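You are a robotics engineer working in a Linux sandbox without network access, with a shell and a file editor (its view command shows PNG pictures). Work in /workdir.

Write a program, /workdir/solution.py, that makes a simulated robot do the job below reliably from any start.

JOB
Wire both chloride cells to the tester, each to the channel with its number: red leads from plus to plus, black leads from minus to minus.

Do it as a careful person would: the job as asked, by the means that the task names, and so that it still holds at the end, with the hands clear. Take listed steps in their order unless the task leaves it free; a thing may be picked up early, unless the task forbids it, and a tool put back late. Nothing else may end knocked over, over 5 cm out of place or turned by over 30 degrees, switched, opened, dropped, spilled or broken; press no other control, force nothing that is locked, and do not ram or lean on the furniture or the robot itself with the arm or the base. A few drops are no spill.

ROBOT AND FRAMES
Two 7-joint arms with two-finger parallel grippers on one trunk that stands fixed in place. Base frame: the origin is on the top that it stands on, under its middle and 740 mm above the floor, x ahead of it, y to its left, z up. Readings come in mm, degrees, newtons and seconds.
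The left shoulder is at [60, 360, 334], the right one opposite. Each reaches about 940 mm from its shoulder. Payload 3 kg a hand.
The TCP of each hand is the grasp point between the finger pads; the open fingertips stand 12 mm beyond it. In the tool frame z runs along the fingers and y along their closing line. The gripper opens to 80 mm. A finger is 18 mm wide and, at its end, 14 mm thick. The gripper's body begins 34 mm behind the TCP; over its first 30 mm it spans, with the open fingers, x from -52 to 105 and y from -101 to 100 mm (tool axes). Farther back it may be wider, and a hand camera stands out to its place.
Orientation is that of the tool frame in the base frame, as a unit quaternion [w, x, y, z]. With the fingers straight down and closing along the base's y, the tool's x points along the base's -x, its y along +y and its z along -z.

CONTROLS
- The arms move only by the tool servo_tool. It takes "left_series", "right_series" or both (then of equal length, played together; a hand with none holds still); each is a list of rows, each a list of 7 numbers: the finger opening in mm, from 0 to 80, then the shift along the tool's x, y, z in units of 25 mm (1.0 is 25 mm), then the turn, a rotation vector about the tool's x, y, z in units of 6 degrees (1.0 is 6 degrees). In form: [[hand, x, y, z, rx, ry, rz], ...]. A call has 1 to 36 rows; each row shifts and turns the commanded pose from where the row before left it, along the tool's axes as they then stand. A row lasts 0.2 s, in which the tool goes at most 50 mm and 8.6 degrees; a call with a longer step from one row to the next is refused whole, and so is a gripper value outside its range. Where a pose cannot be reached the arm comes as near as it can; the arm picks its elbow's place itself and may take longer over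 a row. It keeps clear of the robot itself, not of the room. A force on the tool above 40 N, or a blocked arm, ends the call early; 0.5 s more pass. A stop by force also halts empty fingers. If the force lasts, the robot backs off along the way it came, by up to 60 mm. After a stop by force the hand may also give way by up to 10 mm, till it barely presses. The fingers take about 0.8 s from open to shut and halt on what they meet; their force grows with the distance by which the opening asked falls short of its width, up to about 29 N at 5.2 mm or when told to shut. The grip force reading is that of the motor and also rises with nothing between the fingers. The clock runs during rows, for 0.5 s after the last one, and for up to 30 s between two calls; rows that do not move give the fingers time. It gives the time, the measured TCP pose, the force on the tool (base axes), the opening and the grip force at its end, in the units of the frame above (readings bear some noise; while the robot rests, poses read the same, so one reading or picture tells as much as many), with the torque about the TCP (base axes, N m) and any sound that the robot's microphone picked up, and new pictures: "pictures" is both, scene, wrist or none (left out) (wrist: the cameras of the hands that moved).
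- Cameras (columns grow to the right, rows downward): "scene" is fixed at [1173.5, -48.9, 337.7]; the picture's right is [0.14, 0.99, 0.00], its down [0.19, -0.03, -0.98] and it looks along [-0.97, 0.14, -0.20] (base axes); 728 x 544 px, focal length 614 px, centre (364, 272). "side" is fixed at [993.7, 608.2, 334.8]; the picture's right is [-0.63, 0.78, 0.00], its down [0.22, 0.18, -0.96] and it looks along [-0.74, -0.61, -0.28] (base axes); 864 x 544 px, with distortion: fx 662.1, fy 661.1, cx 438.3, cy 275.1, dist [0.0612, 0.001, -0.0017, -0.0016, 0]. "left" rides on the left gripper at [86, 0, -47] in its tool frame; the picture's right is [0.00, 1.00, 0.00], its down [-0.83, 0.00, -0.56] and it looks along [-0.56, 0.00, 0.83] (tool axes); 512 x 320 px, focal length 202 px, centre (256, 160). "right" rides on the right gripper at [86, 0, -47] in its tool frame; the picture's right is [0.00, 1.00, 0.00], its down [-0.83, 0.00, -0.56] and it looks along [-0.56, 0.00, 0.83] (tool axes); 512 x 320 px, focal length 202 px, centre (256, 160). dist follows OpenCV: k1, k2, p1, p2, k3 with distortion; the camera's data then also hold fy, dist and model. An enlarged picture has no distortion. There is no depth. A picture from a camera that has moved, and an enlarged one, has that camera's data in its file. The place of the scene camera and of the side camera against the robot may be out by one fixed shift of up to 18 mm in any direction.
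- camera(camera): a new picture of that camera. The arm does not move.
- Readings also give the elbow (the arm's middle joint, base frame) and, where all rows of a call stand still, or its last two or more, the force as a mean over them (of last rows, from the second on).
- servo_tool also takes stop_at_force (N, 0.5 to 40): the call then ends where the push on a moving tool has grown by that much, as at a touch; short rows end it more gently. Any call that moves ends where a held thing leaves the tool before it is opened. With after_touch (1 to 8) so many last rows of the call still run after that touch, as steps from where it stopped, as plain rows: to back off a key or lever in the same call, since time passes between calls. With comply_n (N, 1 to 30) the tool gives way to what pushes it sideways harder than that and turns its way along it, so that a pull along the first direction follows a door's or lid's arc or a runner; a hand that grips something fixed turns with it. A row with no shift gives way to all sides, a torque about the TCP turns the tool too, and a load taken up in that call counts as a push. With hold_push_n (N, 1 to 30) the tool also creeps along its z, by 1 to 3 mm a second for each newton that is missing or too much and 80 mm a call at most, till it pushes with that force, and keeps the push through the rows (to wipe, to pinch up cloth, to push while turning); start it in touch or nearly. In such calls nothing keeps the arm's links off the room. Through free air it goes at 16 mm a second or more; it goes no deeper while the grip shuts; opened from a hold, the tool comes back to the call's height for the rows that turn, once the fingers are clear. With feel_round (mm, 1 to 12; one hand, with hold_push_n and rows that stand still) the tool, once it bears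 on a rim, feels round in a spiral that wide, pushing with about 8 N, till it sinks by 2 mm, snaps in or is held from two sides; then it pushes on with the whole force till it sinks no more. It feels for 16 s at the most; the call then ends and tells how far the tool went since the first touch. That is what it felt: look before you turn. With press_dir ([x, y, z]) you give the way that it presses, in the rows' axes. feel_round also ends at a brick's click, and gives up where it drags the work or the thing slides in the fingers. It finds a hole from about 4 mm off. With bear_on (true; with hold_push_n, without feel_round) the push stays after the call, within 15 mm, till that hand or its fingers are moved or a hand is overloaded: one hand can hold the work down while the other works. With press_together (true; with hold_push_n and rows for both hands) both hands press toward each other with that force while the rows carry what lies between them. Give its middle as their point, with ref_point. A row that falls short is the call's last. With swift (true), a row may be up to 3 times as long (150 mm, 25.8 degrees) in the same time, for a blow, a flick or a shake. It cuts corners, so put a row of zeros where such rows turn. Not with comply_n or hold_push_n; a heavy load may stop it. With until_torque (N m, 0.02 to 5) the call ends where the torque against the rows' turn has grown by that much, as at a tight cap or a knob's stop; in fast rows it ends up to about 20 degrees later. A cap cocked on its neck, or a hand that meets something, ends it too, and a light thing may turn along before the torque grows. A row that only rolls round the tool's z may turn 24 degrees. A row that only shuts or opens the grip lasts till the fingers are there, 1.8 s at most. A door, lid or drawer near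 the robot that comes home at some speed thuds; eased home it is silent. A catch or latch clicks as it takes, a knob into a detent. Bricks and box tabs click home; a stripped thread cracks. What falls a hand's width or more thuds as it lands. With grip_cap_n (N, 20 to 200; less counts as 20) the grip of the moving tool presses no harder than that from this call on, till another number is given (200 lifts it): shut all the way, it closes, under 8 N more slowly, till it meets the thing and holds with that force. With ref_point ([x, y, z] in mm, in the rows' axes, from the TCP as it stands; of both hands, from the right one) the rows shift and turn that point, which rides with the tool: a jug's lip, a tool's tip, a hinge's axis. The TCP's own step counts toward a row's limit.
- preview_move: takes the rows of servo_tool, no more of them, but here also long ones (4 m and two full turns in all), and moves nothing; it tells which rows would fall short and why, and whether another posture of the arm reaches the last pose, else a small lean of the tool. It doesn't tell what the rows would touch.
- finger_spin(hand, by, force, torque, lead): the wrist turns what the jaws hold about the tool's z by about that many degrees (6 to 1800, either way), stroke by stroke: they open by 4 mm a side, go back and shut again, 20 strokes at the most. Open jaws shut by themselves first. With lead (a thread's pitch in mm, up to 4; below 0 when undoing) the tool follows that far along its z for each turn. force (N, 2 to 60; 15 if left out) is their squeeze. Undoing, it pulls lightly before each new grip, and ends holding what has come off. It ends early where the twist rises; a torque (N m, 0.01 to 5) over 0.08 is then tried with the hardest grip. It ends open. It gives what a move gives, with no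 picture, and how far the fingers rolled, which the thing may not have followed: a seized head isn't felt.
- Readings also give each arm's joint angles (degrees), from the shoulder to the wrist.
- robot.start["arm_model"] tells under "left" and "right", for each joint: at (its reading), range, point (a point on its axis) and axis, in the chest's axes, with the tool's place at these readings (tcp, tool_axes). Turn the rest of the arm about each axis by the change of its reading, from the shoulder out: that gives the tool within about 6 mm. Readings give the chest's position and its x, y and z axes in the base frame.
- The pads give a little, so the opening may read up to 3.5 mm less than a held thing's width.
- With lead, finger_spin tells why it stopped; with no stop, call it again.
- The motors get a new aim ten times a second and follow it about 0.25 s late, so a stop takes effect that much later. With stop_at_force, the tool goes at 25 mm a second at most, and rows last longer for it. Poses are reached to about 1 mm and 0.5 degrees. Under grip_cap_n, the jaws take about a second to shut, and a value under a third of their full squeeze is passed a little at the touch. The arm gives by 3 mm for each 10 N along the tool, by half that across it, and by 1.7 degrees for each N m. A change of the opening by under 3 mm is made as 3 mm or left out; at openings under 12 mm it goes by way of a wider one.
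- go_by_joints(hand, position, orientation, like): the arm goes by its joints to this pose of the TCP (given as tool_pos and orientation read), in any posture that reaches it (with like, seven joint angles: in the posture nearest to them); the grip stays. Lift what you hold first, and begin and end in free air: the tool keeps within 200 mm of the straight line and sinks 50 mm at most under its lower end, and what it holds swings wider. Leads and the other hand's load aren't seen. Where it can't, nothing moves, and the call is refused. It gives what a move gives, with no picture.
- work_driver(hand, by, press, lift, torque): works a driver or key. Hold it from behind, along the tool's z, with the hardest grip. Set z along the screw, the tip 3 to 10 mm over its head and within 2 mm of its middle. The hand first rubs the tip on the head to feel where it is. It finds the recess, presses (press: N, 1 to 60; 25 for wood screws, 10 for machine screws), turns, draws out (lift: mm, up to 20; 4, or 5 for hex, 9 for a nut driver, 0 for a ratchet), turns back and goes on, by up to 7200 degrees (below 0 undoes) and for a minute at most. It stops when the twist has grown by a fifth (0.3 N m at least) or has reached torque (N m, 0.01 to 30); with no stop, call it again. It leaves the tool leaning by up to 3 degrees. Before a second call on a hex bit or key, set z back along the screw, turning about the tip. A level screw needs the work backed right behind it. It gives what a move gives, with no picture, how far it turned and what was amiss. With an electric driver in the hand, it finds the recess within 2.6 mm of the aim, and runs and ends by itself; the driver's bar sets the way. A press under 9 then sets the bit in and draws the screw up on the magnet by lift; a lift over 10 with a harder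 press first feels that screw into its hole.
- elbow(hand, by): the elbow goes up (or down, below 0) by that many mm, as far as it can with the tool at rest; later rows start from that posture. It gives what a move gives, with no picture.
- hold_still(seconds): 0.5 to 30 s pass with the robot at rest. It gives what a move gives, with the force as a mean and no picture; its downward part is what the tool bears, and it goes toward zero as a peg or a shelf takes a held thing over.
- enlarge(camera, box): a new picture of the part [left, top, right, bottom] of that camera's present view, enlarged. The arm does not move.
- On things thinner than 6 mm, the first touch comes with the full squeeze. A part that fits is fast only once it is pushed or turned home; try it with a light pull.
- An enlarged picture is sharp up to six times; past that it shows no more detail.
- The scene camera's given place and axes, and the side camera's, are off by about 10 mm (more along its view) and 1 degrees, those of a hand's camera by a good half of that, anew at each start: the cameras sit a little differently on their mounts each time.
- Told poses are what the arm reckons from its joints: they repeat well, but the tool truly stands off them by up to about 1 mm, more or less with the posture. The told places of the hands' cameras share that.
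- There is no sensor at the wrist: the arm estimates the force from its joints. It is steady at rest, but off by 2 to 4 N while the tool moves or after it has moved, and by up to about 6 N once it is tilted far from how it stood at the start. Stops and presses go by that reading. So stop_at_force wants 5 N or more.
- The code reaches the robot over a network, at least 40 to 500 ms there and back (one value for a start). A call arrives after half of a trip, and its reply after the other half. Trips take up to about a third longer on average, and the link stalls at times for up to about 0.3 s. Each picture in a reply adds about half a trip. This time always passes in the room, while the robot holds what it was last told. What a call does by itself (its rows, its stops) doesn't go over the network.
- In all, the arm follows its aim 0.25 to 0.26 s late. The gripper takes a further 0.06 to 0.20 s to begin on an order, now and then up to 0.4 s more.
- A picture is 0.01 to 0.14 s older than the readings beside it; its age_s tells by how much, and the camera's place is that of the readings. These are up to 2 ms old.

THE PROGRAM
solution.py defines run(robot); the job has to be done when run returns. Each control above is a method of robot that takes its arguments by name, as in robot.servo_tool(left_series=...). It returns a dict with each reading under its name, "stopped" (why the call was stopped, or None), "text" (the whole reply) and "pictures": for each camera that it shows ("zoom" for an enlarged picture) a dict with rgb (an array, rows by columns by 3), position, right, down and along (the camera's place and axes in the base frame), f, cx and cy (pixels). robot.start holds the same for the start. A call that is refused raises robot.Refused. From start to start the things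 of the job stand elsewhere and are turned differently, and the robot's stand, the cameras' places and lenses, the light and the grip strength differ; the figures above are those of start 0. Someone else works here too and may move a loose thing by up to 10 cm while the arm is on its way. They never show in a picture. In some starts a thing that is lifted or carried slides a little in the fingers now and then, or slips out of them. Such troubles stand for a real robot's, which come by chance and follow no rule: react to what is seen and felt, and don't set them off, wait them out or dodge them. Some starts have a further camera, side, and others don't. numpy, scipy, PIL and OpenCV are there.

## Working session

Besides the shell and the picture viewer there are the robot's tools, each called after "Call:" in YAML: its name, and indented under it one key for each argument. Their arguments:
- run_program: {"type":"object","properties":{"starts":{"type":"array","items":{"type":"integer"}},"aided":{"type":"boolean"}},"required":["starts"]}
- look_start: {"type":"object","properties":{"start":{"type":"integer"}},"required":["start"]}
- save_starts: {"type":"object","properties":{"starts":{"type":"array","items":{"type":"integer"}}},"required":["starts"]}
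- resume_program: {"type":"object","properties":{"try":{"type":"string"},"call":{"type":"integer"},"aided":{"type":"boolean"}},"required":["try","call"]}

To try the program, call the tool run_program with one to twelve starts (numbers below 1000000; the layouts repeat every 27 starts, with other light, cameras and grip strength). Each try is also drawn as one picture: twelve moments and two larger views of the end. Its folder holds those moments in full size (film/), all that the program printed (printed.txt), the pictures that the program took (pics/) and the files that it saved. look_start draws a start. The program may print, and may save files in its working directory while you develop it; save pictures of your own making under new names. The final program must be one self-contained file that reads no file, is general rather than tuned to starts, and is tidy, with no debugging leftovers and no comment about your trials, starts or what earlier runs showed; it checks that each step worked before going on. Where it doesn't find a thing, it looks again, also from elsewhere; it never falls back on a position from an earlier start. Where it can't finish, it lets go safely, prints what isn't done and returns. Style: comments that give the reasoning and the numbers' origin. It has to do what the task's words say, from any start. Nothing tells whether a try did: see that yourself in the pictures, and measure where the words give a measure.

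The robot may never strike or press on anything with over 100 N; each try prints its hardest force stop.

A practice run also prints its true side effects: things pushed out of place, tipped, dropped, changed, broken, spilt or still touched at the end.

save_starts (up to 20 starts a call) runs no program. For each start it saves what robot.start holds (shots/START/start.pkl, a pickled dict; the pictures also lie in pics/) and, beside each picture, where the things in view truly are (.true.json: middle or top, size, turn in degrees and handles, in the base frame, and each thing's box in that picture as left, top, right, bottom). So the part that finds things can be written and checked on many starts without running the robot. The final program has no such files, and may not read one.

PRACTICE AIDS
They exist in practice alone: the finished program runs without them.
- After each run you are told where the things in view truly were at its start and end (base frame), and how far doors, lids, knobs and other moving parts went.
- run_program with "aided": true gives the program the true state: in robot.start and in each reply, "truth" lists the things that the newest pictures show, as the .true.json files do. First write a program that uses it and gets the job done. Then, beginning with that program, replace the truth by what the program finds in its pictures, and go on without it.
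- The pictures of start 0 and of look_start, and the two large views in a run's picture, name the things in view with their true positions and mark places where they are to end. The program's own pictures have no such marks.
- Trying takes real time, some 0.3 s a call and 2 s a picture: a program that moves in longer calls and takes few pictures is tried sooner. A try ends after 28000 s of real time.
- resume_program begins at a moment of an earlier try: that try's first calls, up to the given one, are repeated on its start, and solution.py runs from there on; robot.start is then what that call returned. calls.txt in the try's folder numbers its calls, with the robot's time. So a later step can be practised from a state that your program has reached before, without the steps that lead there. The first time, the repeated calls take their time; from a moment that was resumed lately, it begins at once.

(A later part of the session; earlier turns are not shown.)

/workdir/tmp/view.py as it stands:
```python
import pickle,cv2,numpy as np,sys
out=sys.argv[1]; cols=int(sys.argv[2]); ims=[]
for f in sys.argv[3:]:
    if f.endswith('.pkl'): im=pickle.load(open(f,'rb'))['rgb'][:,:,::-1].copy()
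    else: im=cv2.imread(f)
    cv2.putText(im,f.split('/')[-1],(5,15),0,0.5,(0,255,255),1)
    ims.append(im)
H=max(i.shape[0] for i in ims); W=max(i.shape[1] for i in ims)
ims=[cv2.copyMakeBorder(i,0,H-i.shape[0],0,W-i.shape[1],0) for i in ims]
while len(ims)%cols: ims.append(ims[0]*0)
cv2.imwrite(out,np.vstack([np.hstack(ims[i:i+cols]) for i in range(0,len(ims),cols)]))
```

View /workdir/runs/018_start1/film.png

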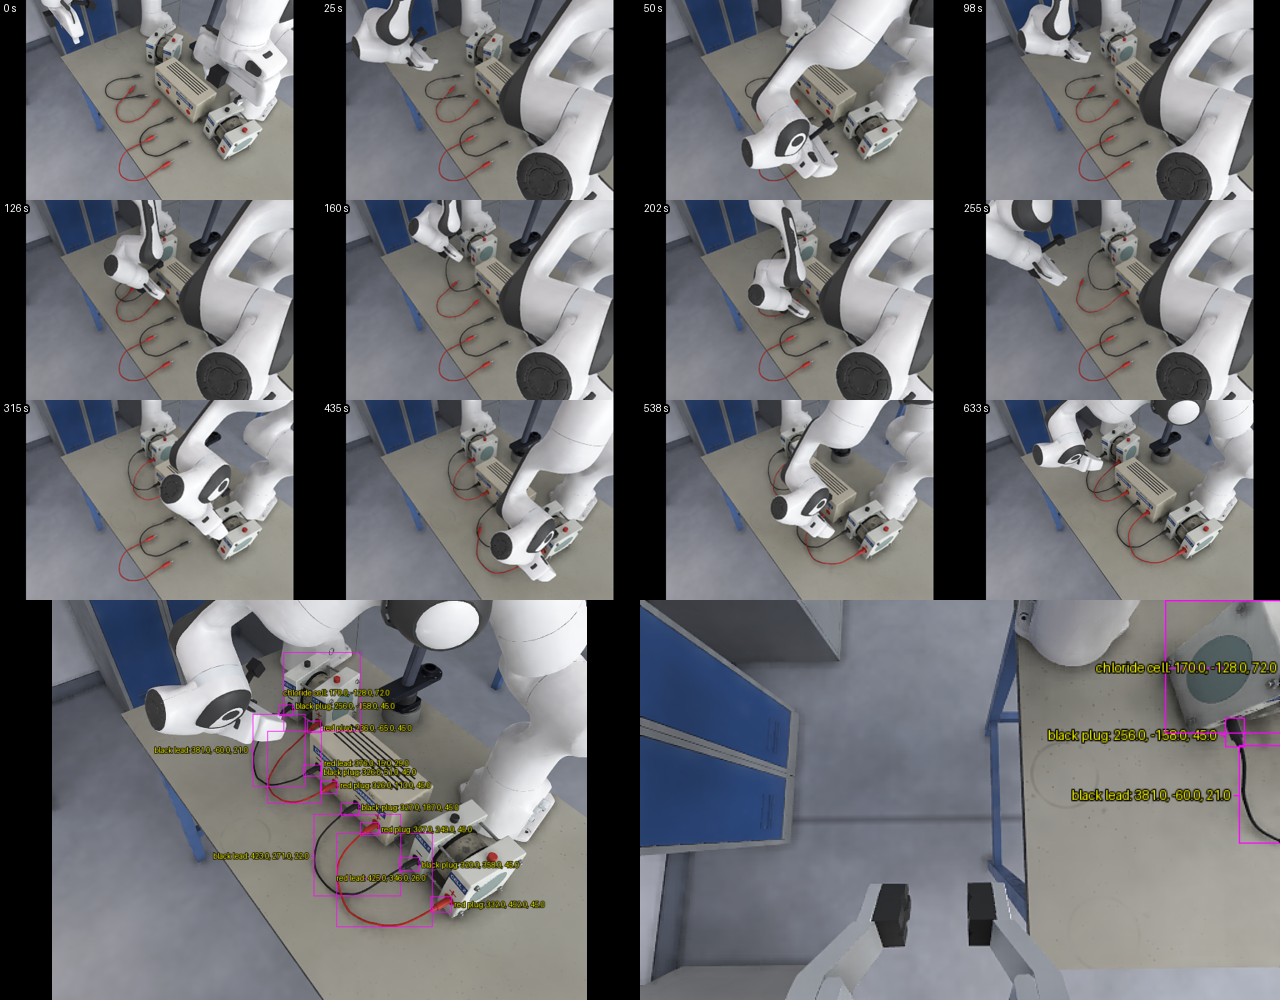

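```bash
cd /workdir && grep -B16 "has slipped" runs/018_start0/log.txt | head -17 | cut -c1-170; echo; grep -B62 "!! the pin does not" runs/018_start1/log.txt | grep -v "settle<\|move<find_hole" | cut -c1-170; echo;  grep -B62 "!! the pin does not" runs/018_start2/log.txt | grep -v "settle<\|move<find_hole" | cut -c1-170; echo; grep -B32 "!! the plug does not snap" runs/018_start4/log.txt | cut -c1-170
```

```text
 165.9 c112 v35 ## SEAT channel 1 plus -0.75
 169.1 c113 v35      r move<travel<map_bench 8 [562.   39.7 242.3] y-0.3 l36.1 w79.5 F [-1.4  1.  -0.4]  
 169.1 c114 v36 loose_ends [map[4, 44, 46], Wire(cell 1 plus), [Plug(r [395.8 -20.4] -12 s1.00)]]
 169.1 c114 v36 find_lead [Wire(cell 1 plus)] -> [map[4, 44, 46], [Plug(r [395.8 -20.4] -12 s1.00)]]
 169.1 c114 v36 plug_grip [map[4, 44, 46], Plug(r [395.8 -20.4] -12 s1.00)] -> Pose([417.  -25.3  15. ] y-42 l40)
 172.0 c115 v36      r move<travel<hover_look 8 [420.5 -24.8  89.1] y-12.1 l39.8 w79.5 F [-0.5  0.4  0.6]  
 172.0 c116 v37 hover_look [map[4, 44, 46], Plug(r [395.8 -20.4] -12 s1.00)] -> [Plug(r [395.5 -19.6] -12 s1.00), True]
 172.0 c116 v37 plug_grip [map[4, 44, 46], Plug(r [395.5 -19.6] -12 s1.00)] -> Pose([416.7 -24.4  15. ] y-42 l40)
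 174.7 c117 v37      r move<travel<pinch 8 [417.3 -24.5  24.7] y-41.4 l40.3 w23.7 F [-0.8  0.4  1. ]  
 176.6 c118 v37      r nudge<pinch 7 [416.3 -24.1  15.1] y-41.3 l40.2 w23.7 F [-0.9  0.8  1.3] stopped in row 6 (right hand): the force on the tool changed by as much as 
 178.2 c119 v37      r grip<pinch 3 [416.5 -24.2  15.6] y-41.3 l40.2 w11.5 F [-0.4  1.   2.2]  
 178.2 c119 v37 pinch [Pose([416.7 -24.4  15. ] y-42 l40), [10.4, 13.6]] -> None
 181.0 c120 v37      r move<travel<line_up 11 [ 380.  -150.9   74.3] y2.3 l40.1 w11.5 F [ 0.2  1.8 -0.2]  
 181.0 c121 v38 follow_housing [H[ 300.9 -201.6    2.3]] -> 0.7
 182.6 c122 v38      r move<line_up 4 [ 346.1 -152.5   54.5] y2.8 l40.1 w11.5 F [0.8 2.  0.6]  
 182.6 c123 v39 fit_held [view, Plug(r [ 324.6 -153.5] 3 s1.00)] -> None
 182.6 c123 v39 line_up [cell 1 plus, [10.6  0.1 20.8]] !! the plug has slipped in the fingers

 463.4 c251 v67      l move<travel<pinch 6 [500.7 288.2  24.6] y50.5 l20.2 w24.2 F [-1.2  1.3  0.6]  
 465.5 c252 v67      l nudge<pinch 7 [501.5 288.8  14.7] y50.6 l20.0 w24.2 F [-2.1  1.1  0. ] stopped in row 6 (left hand): the force on the tool changed by as much as wa
 467.2 c253 v67      l grip<pinch 3 [501.5 288.7  14.7] y50.5 l20.2 w2.3 F [-2.2  0.7 -0.2]  
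 467.2 c253 v67 pinch [Pose([500.9 288.7  14.4] y50 l20), [2, 25]] -> None
 470.9 c254 v67      l move<travel<set_down 14 [476.5 290.2  32.4] y0.0 l19.7 w2.3 F [-2.   0.7  0.2]  
 473.3 c255 v67      l nudge<set_down<tug 8 [491.7 290.1  16.2] y0.0 l19.7 w2.3 F [-2.8  1.2  1.7]  
 475.0 c256 v67      l grip<let_go<set_down 3 [491.7 290.1  16.3] y0.0 l19.7 w24.4 F [-2.2  1.2  1.9]  
 476.6 c257 v67      l move<let_go<set_down 3 [491.  290.2  45.8] y0.0 l19.7 w24.4 F [-0.9  1.  -0.5]  
 476.6 c257 v67 tug [map[], Wire(channel 2 plus), Plug(r [436.5 217.4] 48 s1.00), channel 2 plus] -> None
 479.0 c258 v67      l move<travel<map_bench 7 [563.  371.2 242.2] y-0.1 l36.1 w79.8 F [-1.5  0.3 -0.4]  
 479.0 c259 v68 loose_ends [map[], Wire(channel 2 plus), [Plug(r [398.2 263.9] 18 s1.00)]]
 479.0 c259 v68 find_lead [Wire(channel 2 plus)] -> [map[], [Plug(r [398.2 263.9] 18 s1.00)]]
 479.0 c259 v68 plug_grip [map[], Plug(r [398.2 263.9] 18 s1.00)] -> Pose([421.8 271.5  15. ] y18 l40)
 482.4 c260 v68      l move<travel<hover_look 8 [421.8 271.2  89.1] y17.9 l40.2 w79.8 F [-1.3  1.1  0.2]  
 482.4 c261 v69 hover_look [map[], Plug(r [398.2 263.9] 18 s1.00)] -> [Plug(r [399.6 266.9] 18 s1.00), True]
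 482.4 c261 v69 plug_grip [map[], Plug(r [399.6 266.9] 18 s1.00)] -> Pose([423.2 274.4  15. ] y18 l40)
 485.6 c262 v69      l move<travel<pinch 4 [423.6 274.8  24.6] y17.8 l39.8 w23.9 F [-1.8  1.7  1.5]  
 487.9 c263 v69      l nudge<pinch 7 [423.5 274.6  15.2] y17.9 l39.8 w23.9 F [-1.1  0.7  0.9] stopped in row 7 (left hand): the force on the tool changed by as much as wa
 489.7 c264 v69      l grip<pinch 3 [423.5 274.6  15.3] y17.9 l39.8 w11.2 F [-1.2  0.7  0.8]  
 489.7 c264 v69 pinch [Pose([423.2 274.4  15. ] y18 l40), [10.4, 13.6]] -> None
 492.0 c265 v69      l move<travel<line_up 7 [401.7 248.2  73.7] y0.5 l40.1 w11.2 F [-1.8  1.9 -0.6]  
 492.0 c266 v70 follow_housing [H[317.1 149.1   0.3]] -> 0.3
 494.2 c267 v70      l move<line_up 4 [367.9 248.8  53.8] y0.1 l40.0 w11.2 F [-0.8  1.1  0.7]  
 494.2 c268 v71 fit_held [view, Plug(r [342.7 248.8] 0 s1.00)] -> [343.  248.4  45.1]
 494.2 c268 v71 line_up [channel 2 plus, [13.7  0.  22.8]] -> [13.5 -0.4 22.7]
 499.4 c271 v71      l nudge<find_hole 8 [359.  248.7  54.3] y0.6 l39.4 w10.9 F [-0.7  1.6  0. ] stopped in row 6 (left hand): the force on the tool changed by as much as
 506.3 c276 v71      l nudge<find_hole 8 [359.2 247.   53.2] y0.2 l39.8 w10.9 F [0.  1.3 0.9] stopped in row 6 (left hand): the force on the tool changed by as much as wa
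 513.2 c281 v71      l nudge<find_hole 8 [359.  249.8  54.5] y0.1 l40.1 w10.9 F [ 0.   1.5 -0.9] stopped in row 6 (left hand): the force on the tool changed by as much as
 517.5 c284 v71      l nudge<find_hole 8 [359.  250.   52.9] y0.3 l39.8 w10.9 F [-0.8  0.9  0. ] stopped in row 6 (left hand): the force on the tool changed by as much as
 522.0 c287 v71      l nudge<find_hole 8 [359.  246.9  54.6] y0.3 l39.8 w10.9 F [-0.8  0.8 -0.2] stopped in row 6 (left hand): the force on the tool changed by as much as
 528.9 c292 v71      l nudge<find_hole 8 [359.1 248.7  52.2] y-0.2 l39.4 w10.9 F [ 0.8  1.6 -0.7] stopped in row 5 (left hand): the force on the tool changed by as much a
 534.5 c296 v71      l nudge<find_hole 8 [358.9 248.5  55.7] y0.3 l39.9 w10.9 F [ 0.9  1.1 -0.2] stopped in row 6 (left hand): the force on the tool changed by as much as
 541.5 c301 v71      l nudge<find_hole 9 [358.8 248.5  50.9] y0.3 l39.8 w10.9 F [ 0.   1.8 -1.2] stopped in row 6 (left hand): the force on the tool changed by as much as
 546.0 c304 v71      l nudge<find_hole 8 [359.1 248.4  57.7] y0.3 l39.8 w10.9 F [0.8 1.1 0.4] stopped in row 6 (left hand): the force on the tool changed by as much as wa
 547.1 c305 v71 find_hole [channel 2 plus, [13.5 -0.4 22.7]] !! the pin does not find the hole

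 246.8 c136 v42 relocate [H[317.7 200.4 -18.5]] -> None
 249.8 c137 v42      r move<travel<drag 6 [321.5 148.5 158.5] y-18.7 l35.0 w62.1 F [0.9 0.7 0.5]  
 252.2 c138 v42      r nudge<drag 8 [303.2 154.8 128.9] y-18.5 l35.1 w62.1 F [ 1.4  0.9 -0.6]  
 254.1 c139 v42      r grip<drag 3 [303.1 154.6 128.8] y-18.6 l35.1 w45.0 F [ 1.5  0.9 -0.5]  
 255.9 c140 v42      r move<drag 5 [318.  158.7 128.4] y-11.5 l35.4 w45.0 F [-8.3 -7.6  3.3]  
 258.2 c141 v42      r grip<drag 3 [318.  158.7 128.3] y-11.6 l35.5 w62.0 F [-0.1  0.8 -0.1]  
 259.7 c142 v42      r move<drag 3 [347.5 154.9 165.8] y-12.1 l35.0 w62.0 F [0.4 0.9 0.1]  
 261.8 c143 v42      r move<travel<face_view 6 [465.1 178.2 141.8] y-12.1 l58.2 w62.0 F [1.3 0.1 0.1]  
 261.8 c144 v43 relocate [H[332.4 206.5 -12.2]] -> None
 261.8 c144 v43 drag [H[318.6 200.  -18.2], H[332.4 206.5 -12.2]] -> None
 264.8 c145 v43      r move<travel<map_bench 8 [560.6  31.8 242. ] y-0.4 l36.0 w80.0 F [ 0.7  1.  -1. ]  
 264.8 c146 v44 loose_ends [map[], Wire(channel 2 minus), [Plug(b [427.7  78.6] -54 s1.00), Plug(b [373.7 -21.4] -54 s0.92)]]
 264.8 c146 v44 find_lead [Wire(channel 2 minus)] -> [map[], [Plug(b [427.7  78.6] -54 s1.00), Plug(b [373.7 -21.4] -54 s0.92)]]
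 264.8 c146 v44 plug_grip [map[], Plug(b [373.7 -21.4] -54 s0.92)] -> Pose([388.5 -41.1  15. ] y-24 l40)
 264.8 c146 v44 plug_grip [map[], Plug(b [427.7  78.6] -54 s1.00)] -> Pose([442.3  58.6  15. ] y-54 l40)
 268.8 c147 v44      r move<travel<hover_look 9 [389.4 -42.4  89.7] y-26.5 l39.9 w80.0 F [0.1 0.9 0.9]  
 268.8 c148 v45 hover_look [map[], Plug(b [373.7 -21.4] -54 s0.92)] -> [Plug(b [373.7 -20.9] -49 s1.00), True]
 268.8 c148 v45 plug_grip [map[], Plug(b [373.7 -20.9] -49 s1.00)] -> Pose([390.3 -39.4  15. ] y-29 l40)
 271.6 c149 v45      r move<travel<pinch 4 [390.9 -38.6  24.9] y-28.8 l40.0 w24.3 F [1.4 0.9 1. ]  
 273.7 c150 v45      r nudge<pinch 7 [390.  -39.1  15.2] y-28.9 l39.9 w24.2 F [1.2 0.6 1.7] stopped in row 7 (right hand): the force on the tool changed by as much as was
 275.4 c151 v45      r grip<pinch 3 [390.  -39.1  15.2] y-28.9 l39.9 w11.4 F [1.1 1.2 0.4]  
 275.4 c151 v45 pinch [Pose([390.3 -39.4  15. ] y-29 l40), [10.4, 13.6]] -> None
 278.1 c152 v45      r move<travel<line_up 9 [399.6 -11.5  74. ] y-0.3 l40.1 w11.4 F [ 0.4  0.4 -0.3]  
 278.1 c153 v46 follow_housing [H[315.3 -49.1   0.1]] -> 0.2
 280.3 c154 v46      r move<line_up 4 [365.4 -12.1  53.6] y0.2 l40.1 w11.4 F [ 0.7  0.6 -0.1]  
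 280.3 c155 v47 fit_held [view, Plug(b [340.9 -12.3] 0 s1.00)] -> [341.5 -11.5  45. ]
 280.3 c155 v47 line_up [channel 2 minus, [13.2 -0.1 22.4]] -> [12.7  0.7 22. ]
 285.5 c158 v47      r nudge<find_hole 9 [357.1 -12.1  54.1] y0.1 l39.5 w11.4 F [ 0.8  0.9 -0.1] stopped in row 7 (right hand): the force on the tool changed by as much a
 292.5 c163 v47      r nudge<find_hole 9 [357.  -14.1  53.5] y0.3 l39.6 w11.4 F [ 1.2  0.5 -0.5] stopped in row 6 (right hand): the force on the tool changed by as much a
 296.9 c166 v47      r nudge<find_hole 9 [357.  -10.6  56.1] y0.1 l39.9 w11.4 F [1.3 0.9 0.8] stopped in row 6 (right hand): the force on the tool changed by as much as w
 301.3 c169 v47      r nudge<find_hole 8 [356.8 -11.2  52.8] y0.3 l39.4 w11.4 F [0.4 0.8 0. ] stopped in row 6 (right hand): the force on the tool changed by as much as w
 305.6 c172 v47      r nudge<find_hole 8 [356.9 -14.5  55.7] y0.4 l40.1 w11.4 F [ 0.6  0.5 -0.4] stopped in row 6 (right hand): the force on the tool changed by as much a
 312.5 c177 v47      r nudge<find_hole 8 [357.1 -12.8  51.9] y0.3 l39.8 w11.4 F [ 1.   0.1 -1.3] stopped in row 6 (right hand): the force on the tool changed by as much a
 318.2 c181 v47      r nudge<find_hole 8 [356.  -13.1  56.8] y0.2 l39.7 w11.4 F [ 0.6 -0.2 -0.2] stopped in row 6 (right hand): the force on the tool changed by as much a
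 324.1 c185 v47      r nudge<find_hole 9 [356.9 -12.6  50.2] y0.6 l39.9 w11.4 F [ 2.6 -0.1  0. ] stopped in row 7 (right hand): the force on the tool changed by as much a
 328.9 c188 v47      r nudge<find_hole 8 [353.3 -12.8  57.6] y-0.0 l39.9 w11.4 F [0.7 0.9 0.4] stopped in row 8 (right hand): the force on the tool changed by as much as 
 330.6 c189 v47      r nudge<find_hole 5 [353.3 -12.8  57.5] y0.1 l39.8 w11.4 F [ 0.4  0.9 -0.3] stopped in row 4 (right hand): the force on the tool changed by as much a
 331.8 c190 v47 find_hole [channel 2 minus, [12.7  0.7 22. ]] !! the pin does not find the hole

 216.3 c143 v41      r settle<find_hole 2 [ 363.3 -326.5   53. ] y10.9 l40.0 w11.1 F [ 0.2  1.  -1.1]  
 218.1 c144 v41      r nudge<find_hole 9 [ 358.7 -326.8   53.1] y11.0 l39.6 w11.1 F [ 1.4  0.9 -1. ] stopped in row 5 (right hand): the force on the tool changed by as mu
 219.0 c145 v41      r move<find_hole 1 [ 363.3 -326.5   53.3] y11.5 l40.4 w11.1 F [ 0.   0.8 -1.4]  
 220.1 c146 v41      r settle<find_hole 2 [ 363.2 -329.    55.7] y11.4 l39.8 w11.1 F [-0.3  1.2 -1.9]  
 221.2 c147 v41      r settle<find_hole 2 [ 363.3 -330.    55.8] y10.8 l40.3 w11.1 F [-0.9  0.8 -2.3]  
 222.3 c148 v41      r settle<find_hole 2 [ 364.2 -329.7   54.5] y11.4 l39.8 w11.1 F [-0.8  0.2 -1.6]  
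 224.2 c149 v41      r nudge<find_hole 9 [ 359.6 -330.9   55. ] y11.4 l39.3 w11.1 F [ 0.   0.2 -1.1] stopped in row 6 (right hand): the force on the tool changed by as mu
 225.1 c150 v41      r move<find_hole 1 [ 363.3 -329.3   54.3] y11.3 l40.5 w11.1 F [-0.6  0.  -1.6]  
 226.2 c151 v41      r settle<find_hole 2 [ 364.1 -327.6   53.3] y11.5 l39.9 w11.1 F [-0.8 -0.3 -0.3]  
 227.3 c152 v41      r settle<find_hole 2 [ 362.8 -328.7   52. ] y10.9 l40.1 w11.1 F [-0.3  0.1 -0.8]  
 228.4 c153 v41      r settle<find_hole 2 [ 363.2 -327.6   52.3] y11.5 l40.0 w11.1 F [-0.1  0.2 -1.7]  
 230.2 c154 v41      r nudge<find_hole 8 [ 358.6 -328.8   51.8] y11.5 l40.0 w11.1 F [ 0.2  0.3 -2.3] stopped in row 6 (right hand): the force on the tool changed by as mu
 231.1 c155 v41      r move<find_hole 1 [ 362.9 -327.8   53.2] y10.9 l39.9 w11.1 F [-0.7  0.6 -2. ]  
 232.2 c156 v41      r settle<find_hole 2 [ 363.7 -328.6   55.9] y11.4 l40.0 w11.1 F [-0.9  0.4 -2.7]  
 233.3 c157 v41      r settle<find_hole 2 [ 363.7 -327.4   56.9] y11.4 l39.9 w11.1 F [-0.5  0.  -2.5]  
 234.4 c158 v41      r settle<find_hole 2 [ 362.6 -327.8   55.6] y11.4 l40.0 w11.1 F [-0.1 -0.1 -1.3]  
 236.2 c159 v41      r nudge<find_hole 8 [ 359.  -329.2   57. ] y11.2 l40.2 w11.1 F [ 1.7  1.1 -1.2] stopped in row 6 (right hand): the force on the tool changed by as mu
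 237.1 c160 v41      r move<find_hole 1 [ 363.6 -327.8   55.3] y11.2 l40.3 w11.1 F [-0.7  0.1 -0.8]  
 238.2 c161 v41      r settle<find_hole 2 [ 362.8 -327.9   50.5] y11.6 l39.7 w11.1 F [0.1 0.6 0.5]  
 240.4 c162 v41      r nudge<find_hole 8 [ 354.3 -329.3   50.7] y11.5 l39.6 w11.1 F [ 1.1  1.  -1.1] stopped in row 8 (right hand): the force on the tool changed by as mu
 242.0 c163 v41      r nudge<find_hole 4 [ 353.3 -329.6   50.7] y11.5 l39.6 w11.1 F [1.  0.4 0. ] stopped in row 4 (right hand): the force on the tool changed by as much 
 242.0 c163 v41 find_hole [cell 1 plus, [12.8 -0.4 22.9]] -> None
 243.3 c164 v41      r nudge<push_home 3 [ 353.3 -329.6   50.8] y11.4 l39.3 w11.1 F [7.2 3.5 1.8]  
 244.4 c165 v41      r nudge<push_home 2 [ 353.2 -329.7   51. ] y11.4 l38.9 w11.1 F [11.6  3.8  0.4]  
 249.1 c166 v41      r twist<push_home 20 [ 351.3 -329.9   51.4] y11.4 l39.0 w11.1 F [7.7 3.1 0.2]  
 250.2 c167 v41      r nudge<push_home 2 [ 351.3 -329.9   51.2] y11.4 l39.2 w11.1 F [11.7  3.   1.3]  
 251.1 c168 v41      r nudge<push_home 1 [ 351.2 -329.9   51.3] y11.4 l39.1 w11.1 F [13.9  3.1  1. ]  
 256.1 c169 v41      r twist<push_home 20 [ 349.4 -330.1   51.7] y11.4 l39.0 w11.1 F [11.9  2.6  1. ]  
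 256.9 c170 v41      r nudge<push_home 1 [ 349.4 -330.2   51.8] y11.4 l38.7 w11.1 F [15.8  5.9  3.3]  
 261.6 c171 v41      r twist<push_home 20 [ 348.7 -330.3   52. ] y11.4 l38.7 w11.1 F [13.4  2.9  2.7]  
 262.7 c172 v41      r nudge<push_home 2 [ 348.4 -330.2   52.1] y11.5 l38.5 w11.1 F [17.3  6.7  2.2]  
 267.4 c173 v41      r twist<push_home 20 [ 346.6 -330.2   52.4] y11.4 l39.0 w11.1 F [11.6  6.9  7.4]  
 267.4 c173 v41 push_home [cell 1 plus, [12.8 -0.4 22.9]] !! the plug does not snap in
```

```bash
cd /workdir/runs && python ../tmp/view.py /workdir/tmp/a.png 3 018_start0/v037*.pkl 018_start0/v039*.pkl 018_start0/v033*.pkl 018_start1/v069*.pkl 018_start1/v071*.pkl 018_start1/v075*.pkl 018_start2/v045*.pkl 018_start2/v047*.pkl 018_start2/v051*.pkl 018_start4/v039*.pkl 018_start4/v041*.pkl 018_start4/v046*.pkl
```

```text
(no output)
```

View /workdir/tmp/a.png

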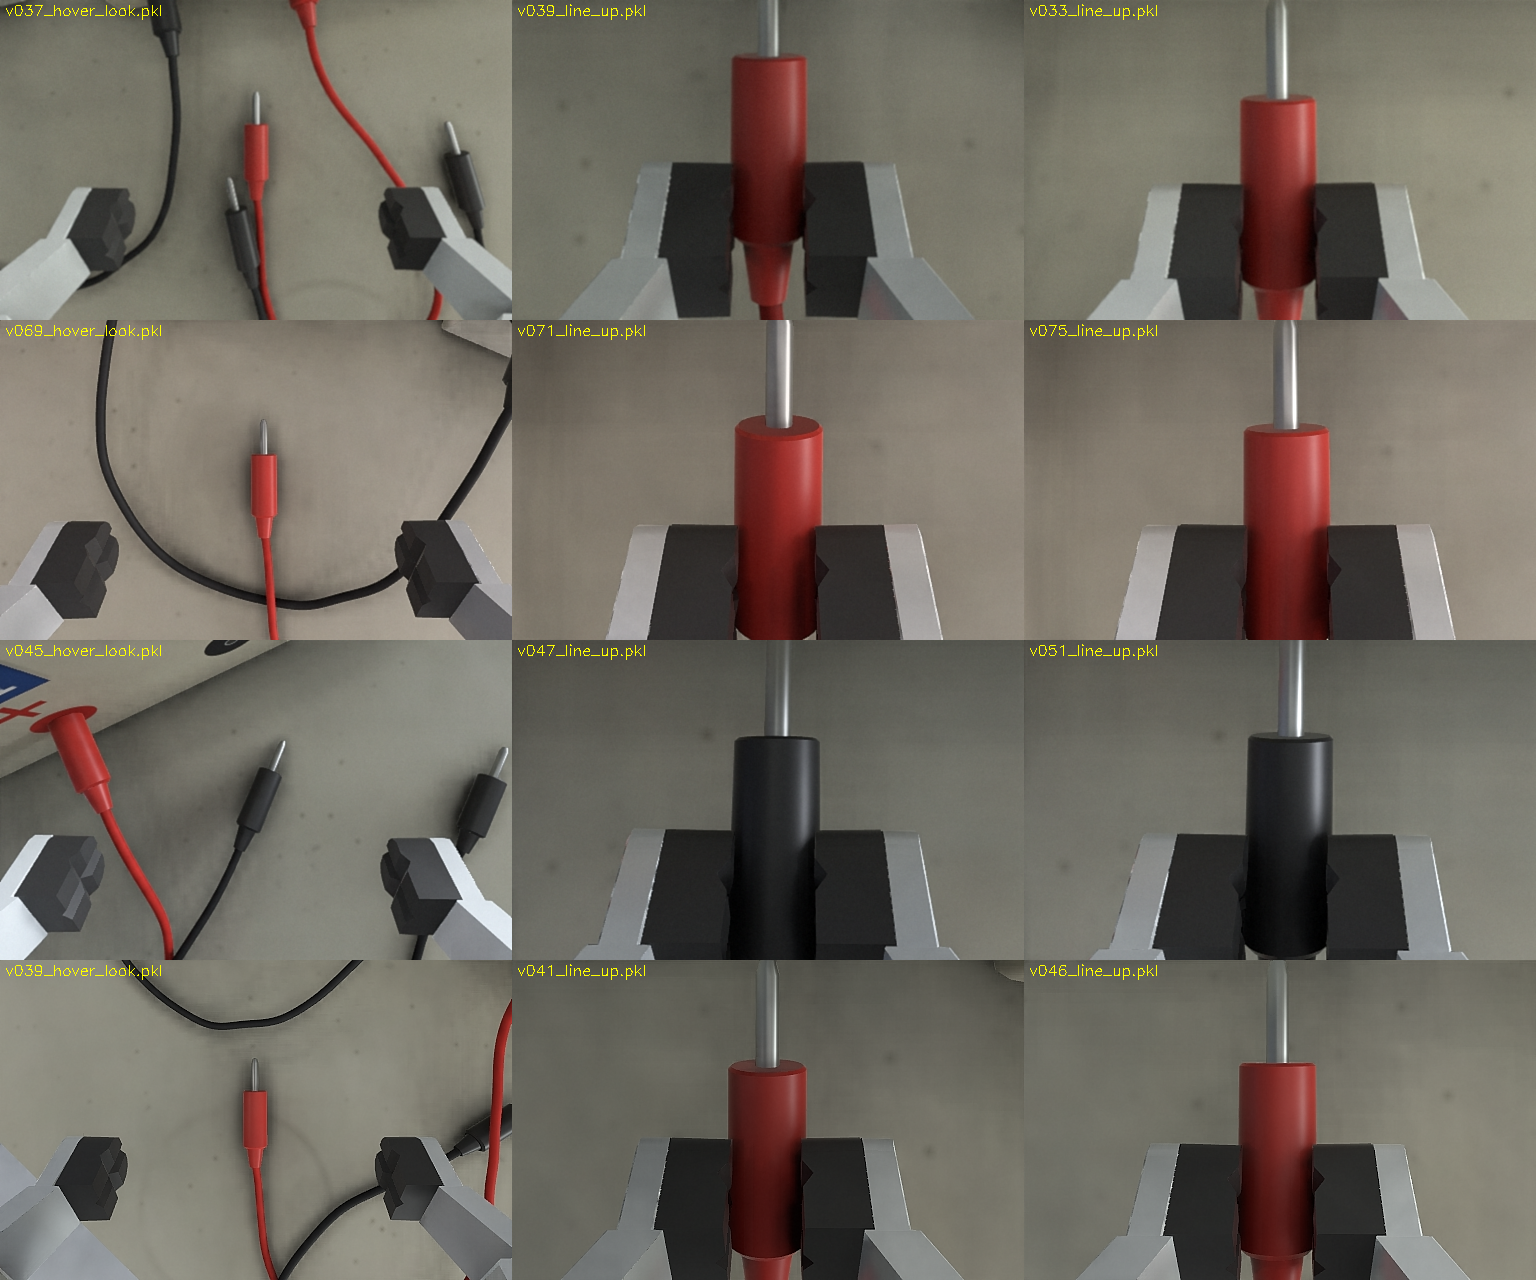

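```bash
cd /workdir && ls && cat build.sh && wc -l src/*.py dev/*.py && cat src/a_head.py src/b_vision.py
```

```text
build.sh
dev
log.txt
pics
runs
shots
solution.py
src
start0
tmp
#!/bin/bash
cd /workdir
if [ "$1" = final ]; then cat src/*.py > solution.py; else cat src/*.py dev/hooks.py $1 > solution.py; fi
python -c "import solution" && wc -l solution.py; rm -rf __pycache__
   135 src/a_head.py
   243 src/b_vision.py
   227 src/c_leads.py
   191 src/d_motion.py
   235 src/e_station.py
   393 src/f_job.py
    47 dev/base.py
    18 dev/e1.py
    32 dev/e2.py
    30 dev/e3.py
    32 dev/e4.py
    16 dev/e5.py
    35 dev/e6.py
    40 dev/e7.py
    28 dev/e8.py
    70 dev/hooks.py
     7 dev/load.py
    22 dev/t1.py
    30 dev/t2.py
    12 dev/t3.py
     4 dev/t4.py
    39 dev/t_cal.py
    55 dev/t_face.py
    19 dev/t_lay.py
    16 dev/t_lay2.py
    20 dev/t_m.py
    44 dev/t_plug.py
    14 dev/x1.py
    42 dev/x2.py
    55 dev/x3.py
  2151 total
"""Wire two chloride cells to the channels of the tester with four banana leads.

The sockets face away from the robot and lie only 45 mm above the bench, so a plug is
picked with the hand leaning back by 40 degrees and is pushed in with the same lean: the
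hand's body then stays in front of the housing and its camera passes over the top.
Everything is found with the hand cameras, whose mounts are first calibrated on the
tester, which is bolted down.

Units are mm, degrees and newtons, in the base frame.  The yaw of a housing is the
direction in which its sockets face, and the yaw of a plug points from its pin to its
cord, so that a seated plug has the yaw of its housing.
"""
import itertools
from dataclasses import dataclass

import cv2
import numpy as np
from scipy.ndimage import map_coordinates
from scipy.spatial.transform import Rotation

UP = np.array([0.0, 0.0, 1.0])
COLOURS = ("black", "red")

# The parts' dimensions, measured by triangulation from calibrated hand camera pictures.
SOCKET_Z = 45.0
DISC_RADIUS = 12.3           # the coloured disc round a socket
PIN = 18.0                   # a plug: pin, cylindrical body, conical boot, then the cord
BODY = 30.0
BOOT = 10.0
BODY_RADIUS = 6.5
BOOT_RADII = (4.45, 3.05)
CORD = 335.0                 # from boot to boot


@dataclass(frozen=True)
class Build:
    """The shape of a housing; sideways measures count from the middle of its face."""
    half_width: float
    depth: float
    height: float
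    sockets: tuple           # minus (black) and plus (red) alternate
    label_at: float          # two blue labels, this far to either side
    label_half: float
    label_z: tuple
    digit_at: float          # the number's place, from the middle of its label
    digit_height: float


TESTER = Build(135.0, 110.0, 125.0, (-99.0, -37.0, 37.0, 99.0), 68.0, 50.0, (81.8, 101.7), 39.6, 11.7)
CELL = Build(70.0, 130.0, 130.0, (-47.5, 47.5), 47.5, 22.5, (98.8, 116.8), 15.4, 8.2)


class Trouble(Exception):
    """A step did not work; the caller looks again and tries anew."""


def turn(axis, degrees):
    return Rotation.from_euler(axis, degrees, degrees=True).as_matrix()


def heading(yaw):
    return np.array([np.cos(np.radians(yaw)), np.sin(np.radians(yaw)), 0.0])


def yaw_of(vector):
    return float(np.degrees(np.arctan2(vector[1], vector[0])))


def wrap(degrees):
    return (degrees + 180.0) % 360.0 - 180.0


def length(vectors):
    return np.linalg.norm(vectors, axis=-1)


def unit(vectors):
    return vectors / np.maximum(length(vectors), 1e-9)[..., None]


def grid(*axes):
    """All combinations of the given coordinates, one point to a row."""
    return np.stack(np.meshgrid(*axes, indexing="ij"), -1).reshape(-1, len(axes)).astype(float)


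def corners(low, high):
    return grid(*zip(low, high))


class Housing:
    """The tester or a cell.  Its pose is (x, y, yaw) of the foot of its face's middle."""

    def __init__(self, build, pose):
        self.build = build
        self.pose = np.array(pose, float)

    @property
    def yaw(self):
        return float(self.pose[2])

    @property
    def middle(self):
        return self.place([-self.build.depth / 2, 0.0, 0.0])

    def place(self, local):
        """From (out of the face, sideways, up) to the base frame."""
        c, s = heading(self.yaw)[:2]
        return np.asarray(local, float) @ [[c, s, 0], [-s, c, 0], [0, 0, 1]] + [*self.pose[:2], 0]

    def local(self, points):
        c, s = heading(self.yaw)[:2]
        return (np.asarray(points, float) - [*self.pose[:2], 0]) @ [[c, -s, 0], [s, c, 0], [0, 0, 1]]

    def socket(self, index):
        return self.place([0.0, self.build.sockets[index], SOCKET_Z])

    def blocks(self):
        """The solid as boxes (low corner, high corner) in its own frame."""
        b = self.build
        shell = ([-b.depth, -b.half_width, 0], [0, b.half_width, b.height])
        if b is TESTER:
            return [shell, ([-95, -160, 0], [-15, 160, 26])]                # with its brackets
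        return [shell, ([-122, -78, 8], [-8, 78, 122]), ([-74, -57, 0], [-56, 57, 145])]  # nuts, caps


@dataclass
class Plug:
    colour: str
    front: np.ndarray        # the middle of the body's front face, where the pin begins
    yaw: float
    score: float = 1.0

    def at(self, back):
        """The point on the axis so far behind the front face."""
        return self.front + back * heading(self.yaw)


# ------------------------------------------------------------------------------ pictures

class View:
    """A hand camera's picture, with the camera's told pose corrected for its mount."""

    def __init__(self, picture, mount):
        self.rgb = np.asarray(picture["rgb"], np.float32)
        self.f = picture["f"]
        self.centre = np.array([picture["cx"], picture["cy"]])
        self.size = np.array(self.rgb.shape[1::-1])
        u, _, vt = np.linalg.svd(np.stack([picture["right"], picture["down"], picture["along"]], 1))
        self.told = np.asarray(picture["position"], float), u @ vt
        self.set_mount(mount)
        # A lens blurs light, not its gamma code, so edges lie true only in linear light.
        # Green is low on red, black and blue alike and high on bench and housings.
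        self.light = cv2.GaussianBlur((self.rgb[..., 1] / 255) ** 2.3, (0, 0), 0.7)

    def set_mount(self, mount):
        """mount: the camera's shift and turn from its told pose, in its own axes."""
        position, axes = self.told
        self.position = position + axes @ mount[:3]
        self.axes = axes @ Rotation.from_rotvec(np.radians(mount[3:6])).as_matrix()

    def project(self, points):
        local = (points - self.position) @ self.axes
        return local[..., :2] / np.maximum(local[..., 2:], 1.0) * self.f + self.centre

    def at_height(self, pixels, z):
        """Where the rays through these pixels meet the level z."""
        flat = (np.asarray(pixels, float) - self.centre) / self.f
        rays = np.concatenate([flat, np.ones_like(flat[..., :1])], -1) @ self.axes.T
        return self.position + rays * (z - self.position[2]) / np.minimum(rays[..., 2:], -1e-3)

    def shows(self, pixels, margin=0.0):
        return np.all((pixels >= margin) & (pixels <= self.size - margin), -1)

    def outline(self, points, tangents, outward):
        """A contour in space as pixels, and its outward normals in the picture."""
        pixels = self.project(points)
        along = unit(self.project(points + 0.1 * tangents) - pixels)
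        normals = along[:, ::-1] * [1, -1]
        side = np.sum((self.project(points + 0.1 * outward) - pixels) * normals, 1)
        return self, pixels, normals * np.where(side < 0, -1, 1)[:, None]

    def balanced(self):
        """The picture over its median colour: bench and housings, which fill it, become 1."""
        return self.rgb / np.median(self.rgb[::4, ::4].reshape(-1, 3), 0)


def sample(image, pixels, order=1):
    """Pixel coordinates count from the picture's corner, so centres lie at halves."""
    return map_coordinates(image, [pixels[..., 1] - 0.5, pixels[..., 0] - 0.5], order=order, mode="nearest")


def ramp(values, low, high):
    return np.clip((values - low) / (high - low), 0, 1)


def excess(a, b):
    """By how much one colour channel exceeds another, whatever the brightness."""
    return (a - b) / (a + b + 0.1)


def find_edges(view, pixels, normals, reach):
    """The steepest step from dark to light along each normal: its offset, and if it is real."""
    step = 0.5
    offsets = np.arange(-reach - 2.0, reach + 2.01, step)
    profiles = sample(view.light, pixels[:, None] + normals[:, None] * offsets[:, None], order=3)
    slopes = np.gradient(profiles, axis=1)
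    rows = np.arange(len(pixels))
    best = slopes[:, 4:-4].argmax(1) + 4
    before, peak, after = (slopes[rows, best + k] for k in (-1, 0, 1))
    fraction = 0.5 * (before - after) / np.minimum(before - 2 * peak + after, -1e-9)
    dark, light = profiles[rows, best - 4], profiles[rows, best + 4]
    real = (peak >= before) & (peak >= after) & (light > 1.35 * dark + 0.008) & view.shows(pixels, 3)
    return offsets[best] + step * np.clip(fraction, -1, 1), real


def fit_edges(outlines, guess, spread, reaches, bias=0.0):
    """Fit parameters so that the contours outlines(parameters) lie on the pictures' edges.

    The search narrows over reaches (pixels).  spread tells how far each parameter may well
    be from its guess.  Cauchy weights discount hidden parts and strange edges.  Returns the
    parameters and each contour point's remaining offset (NaN where no edge was found).
    """
    def pixels(values):
        return np.vstack([outline[1] for outline in outlines(values)])

    guess, spread = np.array(guess, float), np.array(spread, float)
    values = guess.copy()
    for reach in reaches:
        contours = outlines(values)
        offsets, real = map(np.concatenate, zip(*(find_edges(*c, reach) for c in contours)))
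        offsets = offsets - bias
        real &= np.isfinite(offsets)
        offsets = np.where(real, offsets, 0.0)
        normals = np.vstack([c[2] for c in contours])
        start = pixels(values)
        slopes = np.stack([np.sum((pixels(values + 0.01 * e) - start) * normals, 1) / 0.01
                           for e in np.eye(len(values))], 1)
        change = np.zeros(len(values))
        for scale in np.geomspace(reach, max(reach / 6, 0.4), 8):
            weights = real / (1 + ((offsets - slopes @ change) / scale) ** 2)
            matrix = slopes.T @ (slopes * weights[:, None]) + np.diag(spread ** -2)
            change = np.linalg.solve(matrix, slopes.T @ (weights * offsets) + (guess - values) / spread ** 2)
        values = values + change
    return values, np.where(real, offsets - slopes @ change, np.nan)


# ------------------------------------------------------------------------------ housings

def face_outline(view, housing):
    """The contours of the socket discs and the labels on a housing's face."""
    b = housing.build
    angles = np.linspace(0, 2 * np.pi, 32, endpoint=False)
    ring = np.c_[np.cos(angles), np.sin(angles)]
    points = [[side, SOCKET_Z] + DISC_RADIUS * ring for side in b.sockets]
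    normals = [ring] * len(b.sockets)
    for middle, sign in itertools.product((-b.label_at, b.label_at), (-1, 1)):
        points.append(grid(middle + np.linspace(-0.85, 0.85, 14) * b.label_half, [b.label_z[sign > 0]]))
        normals.append(np.tile([0, sign], (14, 1)))
        if b is TESTER:          # a cell's labels run right to the edges of its blocks
            points.append(grid([middle + sign * b.label_half], np.mean(b.label_z) + np.linspace(-5, 5, 5)))
            normals.append(np.tile([sign, 0], (5, 1)))
    points, normals = np.vstack(points), np.vstack(normals)
    sideways = heading(housing.yaw + 90)
    return view.outline(housing.place(np.c_[np.zeros(len(points)), points]),
                        np.outer(normals[:, 0], UP) - np.outer(normals[:, 1], sideways),
                        np.outer(normals[:, 0], sideways) + np.outer(normals[:, 1], UP))


def fit_housing(view, housing, slack):
    """The housing as this picture shows it within about slack mm, or None if it does not."""
    distance = length(housing.place([0, 0, SOCKET_Z]) - view.position)
    reach = max(slack * view.f / distance, 4.0)
    pose, misses = fit_edges(lambda p: [face_outline(view, Housing(housing.build, p))], housing.pose,
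                             [slack, slack, slack / 2], [reach, reach * 0.7, reach / 2, 3, 2])
    fitted = Housing(housing.build, pose)
    shown = view.shows(face_outline(view, fitted)[1], 3)
    matched = np.abs(misses) < 1.0
    # A seated plug and its cord may hide a third of a disc, so half of the contour will do.
    return fitted if matched.sum() >= max(20, 0.5 * shown.sum()) else None


def face_pattern(build):
    """Points on a face by the colour that they must have."""
    label = np.vstack([grid([0], m + np.linspace(-0.85, 0.85, 7) * build.label_half,
                            np.mean(build.label_z) + np.array([-6, 0, 6]))
                       for m in (-build.label_at, build.label_at)])
    black, red = (grid([0], np.add.outer(build.sockets[k::2], [-7, 7]).ravel(), SOCKET_Z + np.array([-3, 4]))
                  for k in (0, 1))
    plain = grid([0], np.add.outer(build.sockets, [-18, 18]).ravel(), [SOCKET_Z - 10, SOCKET_Z + 10])
    return {"left label": label[:21], "right label": label[21:], "black": black, "red": red, "plain": plain}


def find_housings(view):
    """All housings whose face the picture shows, roughly, each with a score up to 1.

    Each blue patch is tried as a label and each red one as a plus socket, of either build
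    and at every yaw.  The trial heights allow for a camera up to 20 mm off its told place.
    """
    r, g, b = cv2.split(cv2.GaussianBlur(view.balanced(), (0, 0), 0.6))
    # From afar the white lettering runs into the labels and leaves them a pale blue.
    blue = cv2.morphologyEx(ramp(excess(b, r), 0.06, 0.14), cv2.MORPH_CLOSE, np.ones((5, 5)))
    red = ramp(excess(r, g), 0.1, 0.3)
    dark = ramp(g / (cv2.dilate(g, np.ones((15, 15))) + 0.01), 0.7, 0.45)
    colours = {"left label": blue, "right label": blue, "red": red,
               "black": dark * (1 - red), "plain": (1 - dark) * (1 - red) * (1 - blue)}
    found = []
    for build in (TESTER, CELL):
        pattern = face_pattern(build)
        for mask, places, z in ((blue, (-build.label_at, build.label_at), np.mean(build.label_z)),
                                (red, build.sockets[1::2], SOCKET_Z)):
            _, _, stats, centres = cv2.connectedComponentsWithStats((mask > 0.5).astype(np.uint8))
            yaws, sides, lifts = grid(np.arange(-70, 71, 2.5), places, np.arange(-18, 19, 6)).T
            sideways = np.c_[-np.sin(np.radians(yaws)), np.cos(np.radians(yaws)), 0 * yaws]
            for centre in centres[1:][stats[1:, cv2.CC_STAT_AREA] > 25] + 0.5:
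                feet = view.at_height(centre, (z + lifts)[:, None]) - sides[:, None] * sideways - z * UP
                shares = []
                for name, points in pattern.items():
                    pixels = view.project(feet[:, None] + points[:, 1:2] * sideways[:, None] + points[:, 2:] * UP)
                    shares.append(np.mean(sample(colours[name], pixels) * view.shows(pixels), 1))
                scores = (np.mean(shares, 0) + np.min(shares, 0)) / 2 - np.abs(lifts) / 1000
                best = scores.argmax()
                # The trial height stood for the camera's error: go back to the true height.
                foot = view.at_height(view.project(feet[best] + z * UP), z)
                if scores[best] > 0.65:
                    found.append((float(scores[best]), Housing(build, [*foot[:2], yaws[best]])))
    return distinct(found)


def distinct(scored):
    """The best of each group of housings that stand in one place."""
    kept = []
    for score, housing in sorted(scored, key=lambda item: -item[0]):
        if all(length(housing.pose[:2] - other.pose[:2]) > 110 for _, other in kept):
            kept.append((score, housing))
    return kept


def calibrate(views, tester):
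    """A camera's mount and the tester's pose, from pictures of its face from several sides."""
    def outlines(values):
        for view in views:
            view.set_mount(values[:6])
        return [face_outline(view, Housing(TESTER, values[6:])) for view in views]

    best = None
    for along in (0.0, 12.0, -12.0):     # a mount is worst along the line of sight
        values, misses = fit_edges(outlines, [0, 0, along, 0, 0, 0, *tester.pose],
                                   [8, 8, 12, 1, 1, 1, 30, 30, 5], [20, 16, 12, 8, 5, 3, 2])
        share = np.mean(np.abs(misses) < 1.0)
        if best is None or share > best[0]:
            best = share, values
    share, values = best
    if share < 0.6:
        raise Trouble("the tester's face does not fit the calibration pictures")
    outlines(values)
    return values[:6], Housing(TESTER, values[6:])


# The strokes of a bold 1 and 2, in units of the digit's height from its middle (y downward).
GLYPHS = (([(-0.24, -0.26), (0.02, -0.42), (0.02, 0.42)], [(-0.24, 0.43), (0.25, 0.43)]),
          ([(-0.23, -0.26), (-0.15, -0.39), (0.0, -0.43), (0.15, -0.39), (0.22, -0.24), (0.15, -0.06),
            (-0.13, 0.18), (-0.25, 0.42), (0.26, 0.42)],))


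def looks_like_two(view, housing, side):
    """Above 0 if the label on this side (-1 or 1) ends in a 2, below 0 if in a 1."""
    b = housing.build
    scale = 40               # samples to the digit's height
    sideways = side * b.label_at + b.digit_at + np.arange(-24, 25) * b.digit_height / scale
    heights = np.mean(b.label_z) - np.arange(-30, 31) * b.digit_height / scale
    patch = sample(view.rgb[..., 0], view.project(housing.place(grid([0], sideways, heights))))
    patch = patch.reshape(len(sideways), len(heights)).T.astype(np.float32)
    matches = []
    for strokes in GLYPHS:
        ink = np.zeros((47, 35), np.float32)
        cv2.polylines(ink, [np.int32(np.round(np.array(s) * scale + [17, 23])) for s in strokes], False, 1.0, 6)
        matches.append(cv2.matchTemplate(patch, cv2.GaussianBlur(ink, (0, 0), 2.5), cv2.TM_CCOEFF_NORMED).max())
    return matches[1] - matches[0]
```

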